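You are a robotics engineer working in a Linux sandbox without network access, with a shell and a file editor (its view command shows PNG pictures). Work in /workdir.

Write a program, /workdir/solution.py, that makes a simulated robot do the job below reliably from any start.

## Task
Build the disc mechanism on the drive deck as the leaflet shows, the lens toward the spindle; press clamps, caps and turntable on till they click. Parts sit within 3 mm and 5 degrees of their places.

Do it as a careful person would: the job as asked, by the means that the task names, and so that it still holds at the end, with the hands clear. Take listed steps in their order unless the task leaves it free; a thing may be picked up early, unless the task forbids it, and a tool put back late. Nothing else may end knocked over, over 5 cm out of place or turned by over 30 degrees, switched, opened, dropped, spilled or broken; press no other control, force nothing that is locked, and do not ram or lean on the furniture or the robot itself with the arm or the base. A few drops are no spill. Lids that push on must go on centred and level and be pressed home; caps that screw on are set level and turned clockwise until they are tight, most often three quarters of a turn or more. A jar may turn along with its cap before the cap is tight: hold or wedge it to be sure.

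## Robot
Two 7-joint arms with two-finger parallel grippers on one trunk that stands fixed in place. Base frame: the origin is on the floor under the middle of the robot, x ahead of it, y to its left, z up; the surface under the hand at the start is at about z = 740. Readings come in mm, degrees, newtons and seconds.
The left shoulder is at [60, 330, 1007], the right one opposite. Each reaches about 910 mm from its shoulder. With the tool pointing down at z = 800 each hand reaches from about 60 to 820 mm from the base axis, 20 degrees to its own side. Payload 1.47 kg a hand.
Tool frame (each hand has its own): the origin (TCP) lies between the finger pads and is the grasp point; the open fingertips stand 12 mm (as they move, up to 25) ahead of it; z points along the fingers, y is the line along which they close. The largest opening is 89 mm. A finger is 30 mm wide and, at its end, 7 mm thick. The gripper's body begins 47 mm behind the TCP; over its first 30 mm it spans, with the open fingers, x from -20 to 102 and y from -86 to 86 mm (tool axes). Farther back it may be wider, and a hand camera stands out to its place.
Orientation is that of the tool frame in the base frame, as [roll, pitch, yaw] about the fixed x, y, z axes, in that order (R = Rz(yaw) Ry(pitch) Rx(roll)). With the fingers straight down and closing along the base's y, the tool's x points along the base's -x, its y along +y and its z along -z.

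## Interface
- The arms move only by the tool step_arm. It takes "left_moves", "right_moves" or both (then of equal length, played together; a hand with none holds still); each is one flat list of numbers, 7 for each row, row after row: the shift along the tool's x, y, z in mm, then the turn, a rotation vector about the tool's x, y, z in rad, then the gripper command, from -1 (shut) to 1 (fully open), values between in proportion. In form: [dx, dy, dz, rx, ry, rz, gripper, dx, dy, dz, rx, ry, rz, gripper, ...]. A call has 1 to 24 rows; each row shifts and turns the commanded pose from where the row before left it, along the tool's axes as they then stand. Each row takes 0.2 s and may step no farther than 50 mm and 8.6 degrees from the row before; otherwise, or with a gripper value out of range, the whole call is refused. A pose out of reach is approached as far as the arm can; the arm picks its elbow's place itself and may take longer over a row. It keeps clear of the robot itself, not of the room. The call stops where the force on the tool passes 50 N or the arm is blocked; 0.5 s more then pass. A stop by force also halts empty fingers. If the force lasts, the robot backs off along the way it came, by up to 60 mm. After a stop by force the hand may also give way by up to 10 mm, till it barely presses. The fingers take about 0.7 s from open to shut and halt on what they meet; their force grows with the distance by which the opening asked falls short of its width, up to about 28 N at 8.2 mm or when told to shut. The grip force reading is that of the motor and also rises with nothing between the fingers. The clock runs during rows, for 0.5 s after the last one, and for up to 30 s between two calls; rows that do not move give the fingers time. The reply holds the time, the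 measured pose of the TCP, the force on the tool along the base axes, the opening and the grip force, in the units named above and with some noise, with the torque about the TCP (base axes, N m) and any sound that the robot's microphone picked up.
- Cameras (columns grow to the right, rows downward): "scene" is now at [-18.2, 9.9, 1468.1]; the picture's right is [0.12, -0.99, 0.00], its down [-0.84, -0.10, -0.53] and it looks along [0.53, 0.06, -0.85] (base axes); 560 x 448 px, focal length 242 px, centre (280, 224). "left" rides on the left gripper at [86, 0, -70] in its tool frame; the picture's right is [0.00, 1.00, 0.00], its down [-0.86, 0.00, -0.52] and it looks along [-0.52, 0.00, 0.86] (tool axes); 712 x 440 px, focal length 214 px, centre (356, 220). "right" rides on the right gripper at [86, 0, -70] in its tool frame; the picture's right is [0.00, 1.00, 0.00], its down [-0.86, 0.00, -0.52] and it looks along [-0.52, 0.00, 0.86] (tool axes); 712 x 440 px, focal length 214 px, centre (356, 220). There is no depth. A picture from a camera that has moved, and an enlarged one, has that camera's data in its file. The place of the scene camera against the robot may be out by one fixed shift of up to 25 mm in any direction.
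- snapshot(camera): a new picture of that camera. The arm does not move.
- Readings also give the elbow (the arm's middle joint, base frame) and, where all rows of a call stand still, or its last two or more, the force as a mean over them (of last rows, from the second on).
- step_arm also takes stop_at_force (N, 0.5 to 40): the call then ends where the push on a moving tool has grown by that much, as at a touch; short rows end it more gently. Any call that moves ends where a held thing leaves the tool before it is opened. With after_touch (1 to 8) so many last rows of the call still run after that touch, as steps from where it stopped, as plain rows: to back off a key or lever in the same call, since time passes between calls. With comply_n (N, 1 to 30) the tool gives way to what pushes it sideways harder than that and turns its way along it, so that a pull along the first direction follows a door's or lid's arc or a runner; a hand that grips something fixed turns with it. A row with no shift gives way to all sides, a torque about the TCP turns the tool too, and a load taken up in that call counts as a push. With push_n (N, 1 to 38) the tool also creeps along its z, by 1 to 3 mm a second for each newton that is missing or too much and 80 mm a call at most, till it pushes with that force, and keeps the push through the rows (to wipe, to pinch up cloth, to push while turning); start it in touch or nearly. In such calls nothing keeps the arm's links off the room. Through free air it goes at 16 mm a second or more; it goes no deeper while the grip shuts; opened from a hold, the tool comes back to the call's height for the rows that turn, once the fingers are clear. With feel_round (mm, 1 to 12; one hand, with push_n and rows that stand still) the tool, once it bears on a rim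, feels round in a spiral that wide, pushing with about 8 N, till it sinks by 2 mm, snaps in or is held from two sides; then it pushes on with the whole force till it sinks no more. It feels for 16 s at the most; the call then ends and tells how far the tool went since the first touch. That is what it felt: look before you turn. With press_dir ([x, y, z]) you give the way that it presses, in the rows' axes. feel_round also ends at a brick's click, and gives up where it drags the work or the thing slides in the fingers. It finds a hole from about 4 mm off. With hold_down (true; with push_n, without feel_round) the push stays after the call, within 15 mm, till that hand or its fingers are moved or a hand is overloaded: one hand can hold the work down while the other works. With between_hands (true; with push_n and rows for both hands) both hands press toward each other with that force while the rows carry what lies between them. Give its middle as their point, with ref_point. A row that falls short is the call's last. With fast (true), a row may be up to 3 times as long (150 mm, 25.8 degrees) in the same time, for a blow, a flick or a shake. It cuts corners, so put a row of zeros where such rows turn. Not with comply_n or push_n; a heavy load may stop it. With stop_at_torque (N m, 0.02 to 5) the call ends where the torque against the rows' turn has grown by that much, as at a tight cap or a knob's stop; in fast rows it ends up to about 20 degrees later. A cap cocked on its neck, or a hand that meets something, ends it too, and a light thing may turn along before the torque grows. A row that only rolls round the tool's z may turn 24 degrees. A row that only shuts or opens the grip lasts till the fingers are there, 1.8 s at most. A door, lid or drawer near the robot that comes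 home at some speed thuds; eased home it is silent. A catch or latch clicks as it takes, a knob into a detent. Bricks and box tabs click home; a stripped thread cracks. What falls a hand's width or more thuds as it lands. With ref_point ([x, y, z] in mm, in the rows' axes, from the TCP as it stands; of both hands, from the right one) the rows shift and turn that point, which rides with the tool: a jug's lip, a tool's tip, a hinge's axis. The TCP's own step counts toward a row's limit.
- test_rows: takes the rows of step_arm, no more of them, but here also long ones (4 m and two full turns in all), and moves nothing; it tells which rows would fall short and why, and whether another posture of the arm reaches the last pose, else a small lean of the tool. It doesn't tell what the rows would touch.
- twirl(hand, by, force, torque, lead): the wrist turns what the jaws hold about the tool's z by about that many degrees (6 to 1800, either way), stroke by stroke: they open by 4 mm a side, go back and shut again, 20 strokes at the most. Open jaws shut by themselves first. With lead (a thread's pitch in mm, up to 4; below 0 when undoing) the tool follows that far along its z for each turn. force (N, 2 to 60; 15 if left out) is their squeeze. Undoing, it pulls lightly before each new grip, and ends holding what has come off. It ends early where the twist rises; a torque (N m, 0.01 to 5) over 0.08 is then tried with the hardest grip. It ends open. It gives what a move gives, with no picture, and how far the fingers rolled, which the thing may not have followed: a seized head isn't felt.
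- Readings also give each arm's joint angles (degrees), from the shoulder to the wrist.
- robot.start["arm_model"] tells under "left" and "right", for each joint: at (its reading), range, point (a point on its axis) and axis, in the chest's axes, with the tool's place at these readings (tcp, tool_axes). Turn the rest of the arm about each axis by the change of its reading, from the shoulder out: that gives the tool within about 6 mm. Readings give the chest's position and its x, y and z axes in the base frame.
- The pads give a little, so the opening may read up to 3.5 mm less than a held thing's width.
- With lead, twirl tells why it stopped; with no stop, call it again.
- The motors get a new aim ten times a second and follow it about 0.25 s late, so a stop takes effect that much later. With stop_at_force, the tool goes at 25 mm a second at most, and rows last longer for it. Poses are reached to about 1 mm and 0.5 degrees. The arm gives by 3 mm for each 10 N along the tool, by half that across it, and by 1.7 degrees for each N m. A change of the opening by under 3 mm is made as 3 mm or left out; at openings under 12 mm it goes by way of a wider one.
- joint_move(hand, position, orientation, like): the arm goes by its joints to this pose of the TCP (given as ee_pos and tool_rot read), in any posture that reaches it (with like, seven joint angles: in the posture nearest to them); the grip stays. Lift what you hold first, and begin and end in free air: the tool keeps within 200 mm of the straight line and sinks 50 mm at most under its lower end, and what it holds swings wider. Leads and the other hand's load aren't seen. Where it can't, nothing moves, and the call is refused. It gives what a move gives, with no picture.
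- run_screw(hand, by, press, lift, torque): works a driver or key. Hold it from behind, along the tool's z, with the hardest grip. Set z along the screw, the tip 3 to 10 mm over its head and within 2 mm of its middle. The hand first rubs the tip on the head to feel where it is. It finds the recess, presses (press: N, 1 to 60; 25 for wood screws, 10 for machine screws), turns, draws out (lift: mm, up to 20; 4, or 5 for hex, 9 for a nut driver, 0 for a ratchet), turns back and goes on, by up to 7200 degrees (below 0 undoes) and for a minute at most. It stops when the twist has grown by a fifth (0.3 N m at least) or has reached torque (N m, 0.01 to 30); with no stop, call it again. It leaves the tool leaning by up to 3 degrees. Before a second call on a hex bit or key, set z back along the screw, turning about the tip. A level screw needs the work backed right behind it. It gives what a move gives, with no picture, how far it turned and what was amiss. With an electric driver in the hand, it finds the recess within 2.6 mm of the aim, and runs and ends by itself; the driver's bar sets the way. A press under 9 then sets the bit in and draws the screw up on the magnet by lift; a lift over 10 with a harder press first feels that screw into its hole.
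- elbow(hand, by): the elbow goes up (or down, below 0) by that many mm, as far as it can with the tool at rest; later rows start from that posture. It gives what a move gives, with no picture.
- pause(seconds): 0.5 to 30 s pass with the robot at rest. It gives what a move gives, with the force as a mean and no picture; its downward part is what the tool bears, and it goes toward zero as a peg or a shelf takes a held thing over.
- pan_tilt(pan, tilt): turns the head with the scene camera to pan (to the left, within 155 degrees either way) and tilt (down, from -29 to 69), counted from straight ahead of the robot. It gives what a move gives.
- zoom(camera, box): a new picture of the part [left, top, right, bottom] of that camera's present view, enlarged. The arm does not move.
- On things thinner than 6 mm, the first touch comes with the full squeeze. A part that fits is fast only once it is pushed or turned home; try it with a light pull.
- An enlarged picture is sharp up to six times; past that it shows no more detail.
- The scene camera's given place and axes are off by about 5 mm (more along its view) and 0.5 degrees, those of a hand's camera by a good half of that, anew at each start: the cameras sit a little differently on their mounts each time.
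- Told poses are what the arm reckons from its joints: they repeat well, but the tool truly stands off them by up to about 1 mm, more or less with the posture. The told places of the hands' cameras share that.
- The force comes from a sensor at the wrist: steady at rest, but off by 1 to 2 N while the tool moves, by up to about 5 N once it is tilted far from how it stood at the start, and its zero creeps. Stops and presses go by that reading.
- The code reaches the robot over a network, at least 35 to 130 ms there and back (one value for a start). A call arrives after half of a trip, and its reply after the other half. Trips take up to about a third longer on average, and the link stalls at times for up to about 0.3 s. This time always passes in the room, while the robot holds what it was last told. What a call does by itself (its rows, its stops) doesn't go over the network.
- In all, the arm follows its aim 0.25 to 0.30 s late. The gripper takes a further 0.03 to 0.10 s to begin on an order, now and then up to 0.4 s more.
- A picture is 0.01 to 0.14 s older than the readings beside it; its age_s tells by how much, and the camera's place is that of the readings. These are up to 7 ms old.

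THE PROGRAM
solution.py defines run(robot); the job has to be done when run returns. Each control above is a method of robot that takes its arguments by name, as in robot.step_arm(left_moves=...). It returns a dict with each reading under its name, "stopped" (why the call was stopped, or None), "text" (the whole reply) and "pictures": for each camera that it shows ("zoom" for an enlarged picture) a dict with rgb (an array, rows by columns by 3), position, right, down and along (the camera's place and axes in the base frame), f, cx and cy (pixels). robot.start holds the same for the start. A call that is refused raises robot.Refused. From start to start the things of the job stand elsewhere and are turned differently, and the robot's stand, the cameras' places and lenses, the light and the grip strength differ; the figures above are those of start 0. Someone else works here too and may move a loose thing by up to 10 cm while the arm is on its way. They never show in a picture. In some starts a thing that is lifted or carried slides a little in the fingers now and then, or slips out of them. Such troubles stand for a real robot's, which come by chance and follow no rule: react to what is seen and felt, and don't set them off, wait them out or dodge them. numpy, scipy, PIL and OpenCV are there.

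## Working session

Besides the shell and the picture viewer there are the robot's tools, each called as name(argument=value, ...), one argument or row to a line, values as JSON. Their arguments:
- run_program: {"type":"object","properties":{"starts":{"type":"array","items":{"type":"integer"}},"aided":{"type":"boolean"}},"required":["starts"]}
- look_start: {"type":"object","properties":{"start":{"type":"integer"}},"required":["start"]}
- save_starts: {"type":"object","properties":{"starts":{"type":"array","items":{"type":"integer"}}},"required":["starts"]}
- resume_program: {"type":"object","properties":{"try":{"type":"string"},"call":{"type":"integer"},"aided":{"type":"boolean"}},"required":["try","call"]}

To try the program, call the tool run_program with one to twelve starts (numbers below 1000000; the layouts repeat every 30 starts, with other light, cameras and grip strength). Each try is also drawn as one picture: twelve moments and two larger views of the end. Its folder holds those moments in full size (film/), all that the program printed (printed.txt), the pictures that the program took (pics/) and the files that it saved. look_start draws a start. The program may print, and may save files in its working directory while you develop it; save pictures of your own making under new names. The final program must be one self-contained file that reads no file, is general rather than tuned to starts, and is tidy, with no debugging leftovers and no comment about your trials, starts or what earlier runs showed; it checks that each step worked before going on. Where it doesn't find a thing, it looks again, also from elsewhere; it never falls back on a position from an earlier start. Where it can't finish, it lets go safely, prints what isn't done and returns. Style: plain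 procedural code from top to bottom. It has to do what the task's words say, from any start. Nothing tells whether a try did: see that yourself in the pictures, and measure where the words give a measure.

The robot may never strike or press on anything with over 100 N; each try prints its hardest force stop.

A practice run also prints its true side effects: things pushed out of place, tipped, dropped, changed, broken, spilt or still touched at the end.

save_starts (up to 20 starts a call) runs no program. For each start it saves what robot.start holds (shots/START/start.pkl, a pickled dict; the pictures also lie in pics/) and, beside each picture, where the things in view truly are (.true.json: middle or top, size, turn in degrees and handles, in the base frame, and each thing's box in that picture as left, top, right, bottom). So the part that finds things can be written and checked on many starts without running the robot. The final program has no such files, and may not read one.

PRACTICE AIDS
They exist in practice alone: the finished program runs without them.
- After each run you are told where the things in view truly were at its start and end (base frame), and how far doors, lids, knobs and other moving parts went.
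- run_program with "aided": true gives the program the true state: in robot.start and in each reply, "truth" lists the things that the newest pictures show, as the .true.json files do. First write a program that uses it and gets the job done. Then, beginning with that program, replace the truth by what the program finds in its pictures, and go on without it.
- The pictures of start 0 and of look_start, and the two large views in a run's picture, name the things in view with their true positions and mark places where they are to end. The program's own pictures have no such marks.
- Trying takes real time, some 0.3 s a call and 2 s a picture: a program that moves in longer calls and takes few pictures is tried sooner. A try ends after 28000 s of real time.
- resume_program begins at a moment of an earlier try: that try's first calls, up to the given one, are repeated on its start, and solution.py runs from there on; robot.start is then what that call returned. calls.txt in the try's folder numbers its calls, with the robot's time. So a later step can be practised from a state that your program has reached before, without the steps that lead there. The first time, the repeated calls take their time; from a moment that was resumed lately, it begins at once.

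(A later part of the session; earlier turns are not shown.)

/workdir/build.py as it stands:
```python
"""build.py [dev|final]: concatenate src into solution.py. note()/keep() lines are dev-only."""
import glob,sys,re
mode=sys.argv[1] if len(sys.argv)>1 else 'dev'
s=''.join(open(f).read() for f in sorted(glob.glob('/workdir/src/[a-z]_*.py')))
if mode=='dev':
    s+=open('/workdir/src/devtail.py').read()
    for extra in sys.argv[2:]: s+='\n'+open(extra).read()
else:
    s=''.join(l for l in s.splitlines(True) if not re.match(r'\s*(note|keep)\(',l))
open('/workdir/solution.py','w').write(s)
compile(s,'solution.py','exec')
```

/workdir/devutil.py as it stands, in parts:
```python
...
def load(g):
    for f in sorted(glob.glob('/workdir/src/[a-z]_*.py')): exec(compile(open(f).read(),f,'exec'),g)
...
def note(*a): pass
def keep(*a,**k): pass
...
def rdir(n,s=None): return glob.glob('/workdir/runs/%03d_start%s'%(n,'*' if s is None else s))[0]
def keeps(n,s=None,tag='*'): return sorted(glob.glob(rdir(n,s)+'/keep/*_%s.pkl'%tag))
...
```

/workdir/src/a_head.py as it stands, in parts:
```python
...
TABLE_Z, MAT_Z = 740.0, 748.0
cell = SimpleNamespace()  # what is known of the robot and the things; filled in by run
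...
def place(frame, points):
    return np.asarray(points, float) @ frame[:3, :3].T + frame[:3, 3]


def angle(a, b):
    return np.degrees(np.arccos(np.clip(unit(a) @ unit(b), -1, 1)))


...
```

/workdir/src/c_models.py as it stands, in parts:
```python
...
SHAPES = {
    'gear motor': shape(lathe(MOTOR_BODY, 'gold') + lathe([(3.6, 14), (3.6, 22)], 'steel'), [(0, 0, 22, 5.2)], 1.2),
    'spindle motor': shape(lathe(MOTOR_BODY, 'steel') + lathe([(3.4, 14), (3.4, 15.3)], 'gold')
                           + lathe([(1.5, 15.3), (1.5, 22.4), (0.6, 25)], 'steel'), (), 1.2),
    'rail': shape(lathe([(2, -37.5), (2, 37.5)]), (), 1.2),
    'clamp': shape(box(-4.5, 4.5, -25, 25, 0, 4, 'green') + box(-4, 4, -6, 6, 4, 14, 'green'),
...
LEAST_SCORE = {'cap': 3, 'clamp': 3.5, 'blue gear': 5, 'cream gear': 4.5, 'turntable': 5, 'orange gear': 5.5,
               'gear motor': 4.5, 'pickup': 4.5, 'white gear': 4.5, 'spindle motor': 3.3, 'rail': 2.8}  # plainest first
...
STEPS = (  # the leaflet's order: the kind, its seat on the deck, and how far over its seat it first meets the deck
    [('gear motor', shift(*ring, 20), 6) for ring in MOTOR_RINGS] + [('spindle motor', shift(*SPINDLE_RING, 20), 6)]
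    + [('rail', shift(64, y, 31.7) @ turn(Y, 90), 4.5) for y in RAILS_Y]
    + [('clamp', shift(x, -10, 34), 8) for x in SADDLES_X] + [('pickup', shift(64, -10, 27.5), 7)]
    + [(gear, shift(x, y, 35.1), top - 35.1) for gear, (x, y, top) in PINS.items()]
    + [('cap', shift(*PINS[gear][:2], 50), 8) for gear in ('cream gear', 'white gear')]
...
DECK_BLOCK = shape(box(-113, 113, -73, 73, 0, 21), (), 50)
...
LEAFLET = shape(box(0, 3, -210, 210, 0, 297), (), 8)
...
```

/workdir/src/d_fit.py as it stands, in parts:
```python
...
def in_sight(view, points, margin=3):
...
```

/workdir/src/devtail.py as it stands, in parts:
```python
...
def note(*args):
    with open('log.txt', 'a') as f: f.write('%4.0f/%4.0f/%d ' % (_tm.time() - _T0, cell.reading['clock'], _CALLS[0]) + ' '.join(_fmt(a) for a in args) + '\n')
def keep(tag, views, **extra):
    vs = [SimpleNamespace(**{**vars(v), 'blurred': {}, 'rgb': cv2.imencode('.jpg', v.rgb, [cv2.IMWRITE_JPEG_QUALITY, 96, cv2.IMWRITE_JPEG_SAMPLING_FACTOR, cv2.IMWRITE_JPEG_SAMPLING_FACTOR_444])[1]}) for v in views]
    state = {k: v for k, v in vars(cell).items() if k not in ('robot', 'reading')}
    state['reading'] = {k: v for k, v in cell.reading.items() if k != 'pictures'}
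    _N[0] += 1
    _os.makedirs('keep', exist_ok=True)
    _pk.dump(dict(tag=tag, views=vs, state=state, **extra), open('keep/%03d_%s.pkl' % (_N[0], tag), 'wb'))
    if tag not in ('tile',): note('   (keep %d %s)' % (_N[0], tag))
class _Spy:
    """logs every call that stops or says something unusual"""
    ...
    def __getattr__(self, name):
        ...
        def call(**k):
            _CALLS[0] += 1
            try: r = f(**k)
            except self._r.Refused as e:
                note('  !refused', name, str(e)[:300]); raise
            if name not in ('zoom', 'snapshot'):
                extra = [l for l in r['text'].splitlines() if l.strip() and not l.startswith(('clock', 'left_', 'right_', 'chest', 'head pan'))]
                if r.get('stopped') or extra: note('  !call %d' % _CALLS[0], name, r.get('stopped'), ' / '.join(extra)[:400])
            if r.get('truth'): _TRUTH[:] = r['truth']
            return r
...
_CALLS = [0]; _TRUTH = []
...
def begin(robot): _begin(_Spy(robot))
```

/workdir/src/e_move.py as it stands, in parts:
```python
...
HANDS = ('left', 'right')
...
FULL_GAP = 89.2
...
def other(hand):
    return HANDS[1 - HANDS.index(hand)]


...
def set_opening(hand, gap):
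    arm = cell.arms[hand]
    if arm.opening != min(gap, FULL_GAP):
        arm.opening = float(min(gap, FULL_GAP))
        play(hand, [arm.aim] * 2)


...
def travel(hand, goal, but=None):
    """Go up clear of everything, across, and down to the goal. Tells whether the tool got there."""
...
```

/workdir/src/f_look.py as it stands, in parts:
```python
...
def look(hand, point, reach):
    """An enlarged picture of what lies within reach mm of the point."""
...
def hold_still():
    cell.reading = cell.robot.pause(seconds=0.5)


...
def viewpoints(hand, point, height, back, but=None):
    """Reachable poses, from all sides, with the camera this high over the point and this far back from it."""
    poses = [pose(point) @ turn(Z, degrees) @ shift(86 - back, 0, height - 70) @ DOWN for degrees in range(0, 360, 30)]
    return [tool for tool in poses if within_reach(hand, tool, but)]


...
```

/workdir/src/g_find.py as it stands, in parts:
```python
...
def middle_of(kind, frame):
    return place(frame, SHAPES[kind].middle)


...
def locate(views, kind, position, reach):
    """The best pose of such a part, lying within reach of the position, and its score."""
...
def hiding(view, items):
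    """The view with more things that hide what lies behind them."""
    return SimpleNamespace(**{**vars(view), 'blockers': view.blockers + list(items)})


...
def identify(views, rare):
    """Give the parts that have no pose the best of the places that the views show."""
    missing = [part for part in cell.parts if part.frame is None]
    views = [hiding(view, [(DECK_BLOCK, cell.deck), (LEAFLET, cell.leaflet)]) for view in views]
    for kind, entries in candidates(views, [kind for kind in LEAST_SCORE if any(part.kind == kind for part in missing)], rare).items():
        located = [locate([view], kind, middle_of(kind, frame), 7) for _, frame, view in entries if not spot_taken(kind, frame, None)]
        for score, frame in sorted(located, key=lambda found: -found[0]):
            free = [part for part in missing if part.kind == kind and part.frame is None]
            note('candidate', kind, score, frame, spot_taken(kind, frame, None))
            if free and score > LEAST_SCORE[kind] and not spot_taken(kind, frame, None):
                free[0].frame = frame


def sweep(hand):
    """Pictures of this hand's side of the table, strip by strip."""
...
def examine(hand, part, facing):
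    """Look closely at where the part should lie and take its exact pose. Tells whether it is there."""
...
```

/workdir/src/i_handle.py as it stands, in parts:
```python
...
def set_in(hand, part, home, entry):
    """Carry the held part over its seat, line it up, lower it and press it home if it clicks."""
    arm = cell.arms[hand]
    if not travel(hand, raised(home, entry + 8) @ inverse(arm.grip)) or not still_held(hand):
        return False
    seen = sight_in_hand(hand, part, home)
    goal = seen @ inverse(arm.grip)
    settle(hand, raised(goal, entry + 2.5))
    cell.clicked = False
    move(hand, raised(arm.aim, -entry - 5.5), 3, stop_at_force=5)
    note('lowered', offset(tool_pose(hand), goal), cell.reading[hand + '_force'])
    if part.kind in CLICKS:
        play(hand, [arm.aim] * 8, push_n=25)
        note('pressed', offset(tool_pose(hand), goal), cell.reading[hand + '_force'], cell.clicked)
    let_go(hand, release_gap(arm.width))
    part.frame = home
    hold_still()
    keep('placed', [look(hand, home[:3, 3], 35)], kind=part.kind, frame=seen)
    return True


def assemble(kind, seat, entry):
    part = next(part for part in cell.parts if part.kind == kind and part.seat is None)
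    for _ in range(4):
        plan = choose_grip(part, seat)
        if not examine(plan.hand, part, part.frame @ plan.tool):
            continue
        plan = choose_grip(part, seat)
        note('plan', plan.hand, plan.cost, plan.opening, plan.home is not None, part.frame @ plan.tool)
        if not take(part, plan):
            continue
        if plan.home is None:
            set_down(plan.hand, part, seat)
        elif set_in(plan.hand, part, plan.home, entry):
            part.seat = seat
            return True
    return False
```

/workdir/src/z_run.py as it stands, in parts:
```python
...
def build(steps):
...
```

```bash
cd /workdir && head -16 o1.txt | cut -c1-200; grep -v -e candidate -e '(keep' runs/013_start0/log.txt | tail -n +9 | cut -c1-220
```

```text
17 53s gear r7; gear r7; spin r7; rail r4; rail r5; clam r9 t30 d0.0>(87) r6; clam r9 t30 d0.0>(188) r6; pick r6; crea l5; oran l6; whit l4; blue l5; cap l5; cap l5; turn l4
         27133682 function calls (27094290 primitive calls) in 93.290 seconds

   Ordered by: internal time

   ncalls  tottime  percall  cumtime  percall filename:lineno(function)
  1093331   26.901    0.000   26.901    0.000 {method 'reduce' of 'numpy.ufunc' objects}
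      138    7.385    0.054    9.498    0.069 f_look.py:44(charted)
    27909    6.868    0.000   25.731    0.001 e_move.py:157(distances)
    33400    6.552    0.000   43.611    0.001 e_move.py:175(room_for)
   748024    6.321    0.000    6.505    0.000 a_head.py:46(place)
    56436    3.790    0.000    7.206    0.000 f_look.py:86(summed)
    41550    2.955    0.000    5.394    0.000 b_shape.py:66(cast)
    18678    1.906    0.000   25.084    0.001 f_look.py:94(slide)
   295006    1.749    0.000    7.446    0.000 _linalg.py:2623(norm)
   220390    1.583    0.000    1.583    0.000 {Rodrigues}
  67/  70/59 deck right 0.81 [0.20 -0.02 0.01 | 0.12 0.19 0.01] [0.20 -0.02 0.01 | 0.12 0.19 0.01]
  72/  75/64 deck right 0.79 [0.05 -0.04 0.14 | 0.07 0.00 -0.00] [0.05 -0.04 0.14 | 0.07 0.00 -0.00]
 133/ 118/80   !call 80 step_arm None right joints allow a turn about the tool's z of: [70.0, -330.0]
 134/ 120/82 examine gear motor 7.87 0.69 0.82 pose([424.84 -298.22 748.08] z[0.00 -0.01 1.00] h0.0) [0.35 0.36 0.08 | 0.55 0.04 0.00]
 140/ 120/82 plan right 6.48 36 True pose([424.84 -298.33 780.27] z[-0.00 0.00 -1.00] h0.0)
 143/ 120/83   !call 83 step_arm None right joints allow a turn about the tool's z of: [70.0, -330.0]
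 146/ 132/86 last look 0.84 [-0.27 -0.12 -0.01 | 0.02 0.06 0.00]
 146/ 132/87   !call 87 step_arm None right joints allow a turn about the tool's z of: [170.0, -180.0]
 147/ 133/88   !call 88 step_arm None right joints allow a turn about the tool's z of: [170.0, -180.0]
 148/ 134/89   !call 89 step_arm None right joints allow a turn about the tool's z of: [170.0, -180.0]
 148/ 134/90   !call 90 step_arm None right joints allow a turn about the tool's z of: [170.0, -180.0]
 148/ 136/90 down [-0.37 -0.45 -0.26 | -0.30 -0.20 -0.10] [0.20 -0.30 -0.20]
 151/ 136/91   !call 91 step_arm None right joints allow a turn about the tool's z of: [170.0, -180.0]
 151/ 137/91 gripped 24.10 27.80 [-0.20 -0.10 0.20]
 153/ 137/92   !call 92 step_arm None right joints allow a turn about the tool's z of: [170.0, -180.0]
 155/ 138/93   !call 93 step_arm None right joints allow a turn about the tool's z of: [170.0, -190.0]
 158/ 143/95   !call 95 step_arm None right joints allow a turn about the tool's z of: [200.0, -210.0]
 161/ 146/99 in hand 0.73 [-0.58 -0.39 0.88 | -0.00 -1.07 0.00] deck 0.57 [-0.59 0.16 -0.27 | -0.02 0.07 -0.01]
 162/ 146/100   !call 100 step_arm None right joints allow a turn about the tool's z of: [200.0, -210.0]
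 163/ 148/101   !call 101 step_arm None right joints allow a turn about the tool's z of: [200.0, -210.0]
 164/ 149/102   !call 102 step_arm None right joints allow a turn about the tool's z of: [200.0, -210.0]
 165/ 150/103   !call 103 step_arm None right joints allow a turn about the tool's z of: [200.0, -210.0]
 167/ 151/104   !call 104 step_arm stopped in row 4 (right hand): the force on the tool changed by as much as was asked; the commanded pose now lies on the row's line, as far along as the tool got right joints allow a tu
 167/ 152/104 lowered [-0.37 0.06 2.81 | 0.03 0.27 0.05] [-0.10 -0.60 -0.40]
 169/ 152/105   !call 105 step_arm None right joints allow a turn about the tool's z of: [200.0, -210.0]
 170/ 153/106   !call 106 step_arm None right joints allow a turn about the tool's z of: [200.0, -210.0]
 171/ 156/108 STEP gear motor True
 180/ 156/109   !call 109 step_arm None right joints allow a turn about the tool's z of: [200.0, -210.0]
 182/ 164/111   !call 111 step_arm None right joints allow a turn about the tool's z of: [120.0, -230.0]
 184/ 166/114   !call 114 step_arm None right joints allow a turn about the tool's z of: [130.0, -230.0]
 185/ 168/116 examine gear motor 6.36 0.76 0.73 pose([494.74 -316.29 747.78] z[0.00 -0.01 1.00] h0.0) [-0.47 0.61 -0.22 | 0.37 0.19 -0.00]
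 191/ 168/116 plan right 7.18 36 True pose([494.78 -316.36 779.97] z[-0.00 0.00 -1.00] h-45.0)
 195/ 168/117   !call 117 step_arm None right joints allow a turn about the tool's z of: [130.0, -230.0]
 197/ 178/120 last look 0.86 [-0.09 0.19 -0.00 | 0.09 0.08 -0.00]
 197/ 178/121   !call 121 step_arm None right joints allow a turn about the tool's z of: [130.0, -230.0]
 198/ 179/122   !call 122 step_arm None right joints allow a turn about the tool's z of: [130.0, -230.0]
 198/ 180/123   !call 123 step_arm None right joints allow a turn about the tool's z of: [130.0, -230.0]
 199/ 181/124   !call 124 step_arm None right joints allow a turn about the tool's z of: [130.0, -230.0]
 200/ 182/125   !call 125 step_arm None right joints allow a turn about the tool's z of: [170.0, -260.0]
 200/ 183/125 down [-0.09 0.16 0.03 | 0.14 0.14 0.10] [0.10 -0.10 0.00]
 202/ 183/126   !call 126 step_arm None right joints allow a turn about the tool's z of: [170.0, -260.0]
 202/ 185/126 gripped 24.10 27.50 [0.30 -0.20 0.20]
 204/ 185/127   !call 127 step_arm None right joints allow a turn about the tool's z of: [130.0, -230.0]
 205/ 186/128   !call 128 step_arm None right joints allow a turn about the tool's z of: [120.0, -220.0]
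 209/ 190/130   !call 130 step_arm None right joints allow a turn about the tool's z of: [100.0, -250.0]
 212/ 193/134 in hand 0.70 [-0.35 -0.37 0.75 | 0.13 -1.45 0.00] deck 0.70 [0.19 -0.38 -0.01 | 0.00 0.06 0.01]
 213/ 193/135   !call 135 step_arm None right joints allow a turn about the tool's z of: [100.0, -250.0]
 214/ 194/136   !call 136 step_arm None right joints allow a turn about the tool's z of: [100.0, -250.0]
 215/ 195/137   !call 137 step_arm None right joints allow a turn about the tool's z of: [100.0, -250.0]
 215/ 196/138   !call 138 step_arm None right joints allow a turn about the tool's z of: [100.0, -250.0]
 218/ 197/139   !call 139 step_arm stopped in row 4 (right hand): the force on the tool changed by as much as was asked; the commanded pose now lies on the row's line, as far along as the tool got right joints allow a tu
 218/ 198/139 lowered [-0.13 0.19 2.90 | -0.14 0.06 -0.08] [-0.10 0.00 -0.20]
 219/ 198/140   !call 140 step_arm None right joints allow a turn about the tool's z of: [100.0, -290.0]
 220/ 199/141   !call 141 step_arm None right joints allow a turn about the tool's z of: [100.0, -240.0]
 221/ 202/143 STEP gear motor True
 229/ 202/144   !call 144 step_arm None right joints allow a turn about the tool's z of: [100.0, -240.0]
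 231/ 209/146   !call 146 step_arm None right joints allow a turn about the tool's z of: [50.0, -300.0]
 233/ 211/149   !call 149 step_arm None right joints allow a turn about the tool's z of: [50.0, -360.0]
 234/ 213/151 examine spindle motor 5.22 0.60 0.88 pose([331.80 -167.83 748.48] z[-0.01 -0.00 1.00] h0.0) [-0.18 0.08 0.48 | 0.03 -0.34 0.00]
 238/ 213/151 plan right 6.67 36 True pose([331.72 -167.84 780.67] z[0.00 0.00 -1.00] h30.0)
 242/ 213/152   !call 152 step_arm None right joints allow a turn about the tool's z of: [50.0, -360.0]
 246/ 224/155 last look 0.05 [0.14 0.08 -0.00 | -0.01 0.01 0.00]
 256/ 233/159   !call 159 step_arm None right joints allow a turn about the tool's z of: [50.0, -300.0]
 257/ 236/161 examine spindle motor 0.38 0.05 0.89 pose([319.45 -175.88 747.13] z[-0.04 0.03 1.00] h0.0) [-0.56 0.33 -0.87 | -1.68 -2.25 -0.00]
 266/ 242/165   !call 165 step_arm None right joints allow a turn about the tool's z of: [50.0, -360.0]
 267/ 245/167 examine spindle motor 0.38 0.04 0.94 pose([339.36 -177.12 748.04] z[-0.00 0.01 1.00] h0.0) [0.11 -0.08 0.04 | -0.36 -0.01 0.00]
 277/ 252/171   !call 171 step_arm None right joints allow a turn about the tool's z of: [50.0, -300.0]
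 278/ 255/173 examine spindle motor 0.39 0.06 0.88 pose([319.06 -180.66 746.88] z[-0.04 0.02 1.00] h0.0) [-0.96 0.56 -1.12 | -1.21 -2.26 -0.00]
 278/ 255/173 STEP spindle motor False
```

```bash
cd /workdir && python3 - <<'E'
p='src/devtail.py'; s=open(p).read()
s=s.replace("'chest', 'head pan'))]","'chest', 'head pan', 'stops so far', 'stopped')) and 'joints allow' not in l]")
s=s.replace("name, r.get('stopped'), ' / '","name, str(r.get('stopped')).split('; the commanded')[0].replace('the force on the tool changed by as much as was asked', 'touch'), ' / '")
s=s.replace("state=state, **extra)","state=state, call=_CALLS[0], **extra)").replace("    if tag not in ('tile',): note('   (keep %d %s)' % (_N[0], tag))\n","")
s=s.replace("'%4.0f/%4.0f/%d ' % (_tm.time() - _T0, cell.reading['clock'], _CALLS[0])","'%.0f/c%d/k%d ' % (_tm.time() - _T0, _CALLS[0], _N[0])")
open(p,'w').write(s)

p='src/g_find.py'; s=open(p).read()
s=s.replace('''    """Give the parts that have no pose the best of the places that the views show."""
    missing = [part for part in cell.parts if part.frame is None]
    views = [hiding(view, [(DECK_BLOCK, cell.deck), (LEAFLET, cell.leaflet)]) for view in views]
''','''    """Forget the parts that the views show to be gone, and give those without a pose the best places found."""
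    views = [hiding(view, [(DECK_BLOCK, cell.deck), (LEAFLET, cell.leaflet)]) for view in views]
    for part in cell.parts:
        if part.seat is None and part.frame is not None:
            showing = [view for view in views if in_sight(view, place(part.frame, SHAPES[part.kind].points)).all()]
            if showing and all(locate([view], part.kind, middle_of(part.kind, part.frame), 10)[0] < LEAST_SCORE[part.kind] for view in showing):
                part.frame = None
    missing = [part for part in cell.parts if part.frame is None]
''')
s+='''def search_for(hand, part, near):
    """Look for a part that is not where it was: round that place first, then all over the table."""
    part.frame = None
    views = []
    if near is not None:
        set_opening(hand, FULL_GAP)
        stations = viewpoints(hand, np.r_[near[:2], MAT_Z], 290, 0)
        if stations and travel(hand, min(stations, key=lambda tool: angle(tool[:3, 0], cell.arms[hand].aim[:3, 0]))):
            hold_still()
            views = [look(hand, near + side * cell.arms[hand].aim[:3, 0], 100) for side in (-60, 60)]
    for rare in (False, True) * bool(views):
        if part.frame is None:
            identify(views, rare)
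    keep('search', views)
    for side in (hand, other(hand)):
        views = sweep(side) if part.frame is None else []
        for rare in (False, True) * bool(views):
            if part.frame is None:
                identify(views, rare)
    note('searched', part.kind, part.frame)


'''
open(p,'w').write(s)
p='src/i_handle.py'; s=open(p).read()
s=s.replace("""        if not examine(plan.hand, part, part.frame @ plan.tool):
""","""        if not examine(plan.hand, part, part.frame @ plan.tool):
            search_for(plan.hand, part, part.frame[:3, 3])
""").replace("for _ in range(4):\n        plan","for _ in range(7):\n        plan")
s=s.replace("-entry - 5.5), 3, stop_at_force=5)","-entry - 5.5), 3, stop_at_force=12)")
open(p,'w').write(s)
E
cat > resume.py <<'E'
"""resume.py RUN START STEPINDEX [extra.py]: build a solution that continues from the kept state before that step"""
import sys,subprocess
from devutil import *
n,s,i=map(int,sys.argv[1:4])
for f in keeps(n,s,'step'):
    d=pickle.load(open(f,'rb'))
    if sum(p.seat is not None for p in d['state']['parts'])==i: break
else: raise SystemExit('no such step')
open('x_resume.py','w').write(f'''
def restore_state(robot):
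    begin(robot); d=_pk.load(open({f!r},'rb')); d['state'].pop('reading')
    for h in HANDS: d['state']['arms'][h]=SimpleNamespace(**{{**vars(cell.arms[h]),**vars(d['state']['arms'][h])}})
    d['state']['parts']=[SimpleNamespace(**{{**vars(a),**vars(b)}}) for a,b in zip(cell.parts,d['state']['parts'])]
    vars(cell).update(d['state']); _CALLS[0]=d.get('call',0)
def run(robot):
    restore_state(robot); build(STEPS[{i}:])
''')
subprocess.run(['python3','build.py','dev','x_resume.py']+sys.argv[4:]); print('try',os.path.basename(rdir(n,s)),'call',d.get('call'))
E
python3 resume.py 13 0 2
```

```text
try 013_start0 call None
```

resume_program(
  try="013_start0",
  call=143,
)

```text
start 0: the program crashed; ended at 306 s after 62 calls; force stops 0; side effects: none; picture: runs/014_start0/film.png
truly, at the start (base frame, mm): drive deck middle [452.0, -7.0, 777.0], turned -176.0 degrees; silver spindle motor middle [332.0, -168.0, 760.0], turned 139.0 degrees; gold gear motor middle [425.0, -299.0, 759.0], turned -1.0 degrees; gold gear motor middle [495.0, -317.0, 759.0], turned -176.0 degrees; large cream gear middle [499.0, 245.0, 755.0], turned -89.0 degrees; white gear middle [354.0, 262.0, 755.0], turned -66.0 degrees; orange gear middle [502.0, 432.0, 755.0], turned 30.0 degrees; small blue gear middle [508.0, 321.0, 755.0], turned -22.0 degrees; steel guide rail middle [461.0, -164.0, 750.0], turned 29.0 degrees; steel guide rail middle [595.0, -158.0, 750.0], turned -55.0 degrees; laser pickup middle [320.0, -266.0, 757.0], turned -180.0 degrees; red gear cap middle [420.0, 493.0, 746.0], turned 26.0 degrees; red gear cap middle [436.0, 237.0, 754.0], turned 11.0 degrees; green rail clamp middle [514.0, -233.0, 752.0], turned 129.0 degrees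; green rail clamp middle [491.0, -281.0, 752.0], turned 117.0 degrees; black turntable middle [290.0, 327.0, 752.0], turned 64.0 degrees
truly, at the end (base frame, mm): drive deck middle [452.0, -7.0, 777.0], turned -176.0 degrees; silver spindle motor middle [450.0, 2.0, 780.0], turned 105.0 degrees; gold gear motor middle [537.0, 44.0, 779.0], turned 24.0 degrees; gold gear motor middle [368.0, -51.0, 779.0], turned -153.0 degrees; large cream gear middle [499.0, 245.0, 755.0], turned -89.0 degrees; white gear middle [354.0, 262.0, 755.0], turned -66.0 degrees; orange gear middle [502.0, 432.0, 755.0], turned 30.0 degrees; small blue gear middle [508.0, 321.0, 755.0], turned -22.0 degrees; steel guide rail middle [461.0, -164.0, 750.0], turned 29.0 degrees; steel guide rail middle [595.0, -158.0, 750.0], turned -55.0 degrees; laser pickup middle [320.0, -266.0, 757.0], turned -180.0 degrees; red gear cap middle [420.0, 493.0, 746.0], turned 26.0 degrees; red gear cap middle [436.0, 237.0, 754.0], turned 11.0 degrees; green rail clamp middle [514.0, -233.0, 752.0], turned 129.0 degrees; green rail clamp middle [491.0, -281.0, 752.0], turned 117.0 degrees; black turntable middle [290.0, 327.0, 752.0], turned 64.0 degrees
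Traceback (most recent call last):
  File "solution.py", line 1507, in run
    restore_state(robot); build(STEPS[2:])
                          ~~~~~^^^^^^^^^^^
  File "solution.py", line 1450, in build
    done = assemble(kind, seat, entry)
  File "solution.py", line 1401, in assemble
    note('plan', plan.hand, plan.cost, plan.opening, plan.home is not None, part.frame @ plan.tool)
                 ^^^^^^^^^
AttributeError: 'NoneType' object has no attribute 'hand'
```

```bash
cd /workdir && ls runs | tail -2; cut -c1-200 runs/014*/log.txt
```

```text
013_start0
014_start0
133/c8/k1 examine spindle motor 5.05 0.71 0.87 pose([331.59 -167.79 748.10] z[0.01 -0.01 1.00] h0.0) [-0.38 0.12 0.10 | 0.41 0.31 0.00]
137/c8/k2 plan right 6.67 36 True pose([331.66 -167.88 780.29] z[-0.00 0.00 -1.00] h30.0)
145/c12/k2 last look 0.06 [0.28 -0.02 -0.00 | 0.01 0.01 -0.00]
159/c18/k3 examine spindle motor 0.40 0.07 0.90 pose([319.29 -166.83 747.01] z[-0.04 0.00 1.00] h0.0) [-0.69 0.22 -0.99 | -0.22 -2.07 -0.00]
172/c23/k4 candidate spindle motor 5.26 pose([381.62 -190.90 748.00] z[0.00 0.00 1.00] h0.0) False
172/c23/k4 candidate spindle motor 1.21 pose([485.73 -160.59 748.00] z[0.00 0.00 1.00] h0.0) False
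172/c23/k5 searched spindle motor pose([381.62 -190.90 748.00] z[0.00 0.00 1.00] h0.0)
190/c29/k5 examine spindle motor 5.00 0.74 0.67 pose([382.59 -191.19 748.20] z[0.01 0.00 1.00] h0.0) [0.13 -0.29 0.20 | -0.11 0.36 0.00]
195/c29/k6 plan right 6.71 36 True pose([382.67 -191.17 780.40] z[-0.00 -0.00 -1.00] h30.0)
200/c33/k6 last look 0.89 [-0.23 0.56 -0.01 | 0.06 -0.06 0.00]
204/c38/k7 down [-0.34 -0.29 0.21 | -0.17 -0.10 -0.20] [0.00 -0.40 -0.10]
207/c39/k7 gripped 23.70 27.90 [0.10 -0.60 -0.10]
217/c47/k7 in hand 0.78 [-0.50 -0.40 1.19 | 0.11 -0.55 0.00] deck 0.75 [-0.16 -0.18 -0.40 | -0.09 0.12 -0.02]
223/c52/k8 lowered [0.11 0.22 -0.47 | -0.01 0.03 0.06] [-2.10 -1.90 5.90]
228/c56/k9 STEP spindle motor True
234/c62/k10 examine rail 5.00 0.52 1.00 pose([460.23 -163.76 748.71] z[0.88 0.47 0.03] h27.3) [-0.26 -0.62 -1.19 | 0.74 -1.45 0.81]
```

```bash
cd /workdir && wc -l src/*.py && ls runs | tail
```

```text
   79 src/a_head.py
  102 src/b_shape.py
  116 src/c_models.py
  111 src/d_fit.py
   38 src/devtail.py
  286 src/e_move.py
   50 src/explib.py
  240 src/f_look.py
  202 src/g_find.py
  154 src/h_plan.py
  121 src/i_handle.py
   49 src/z_run.py
 1548 total
012_start11
012_start13
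012_start15
012_start16
012_start17
012_start18
012_start7
012_start8
013_start0
014_start0
```

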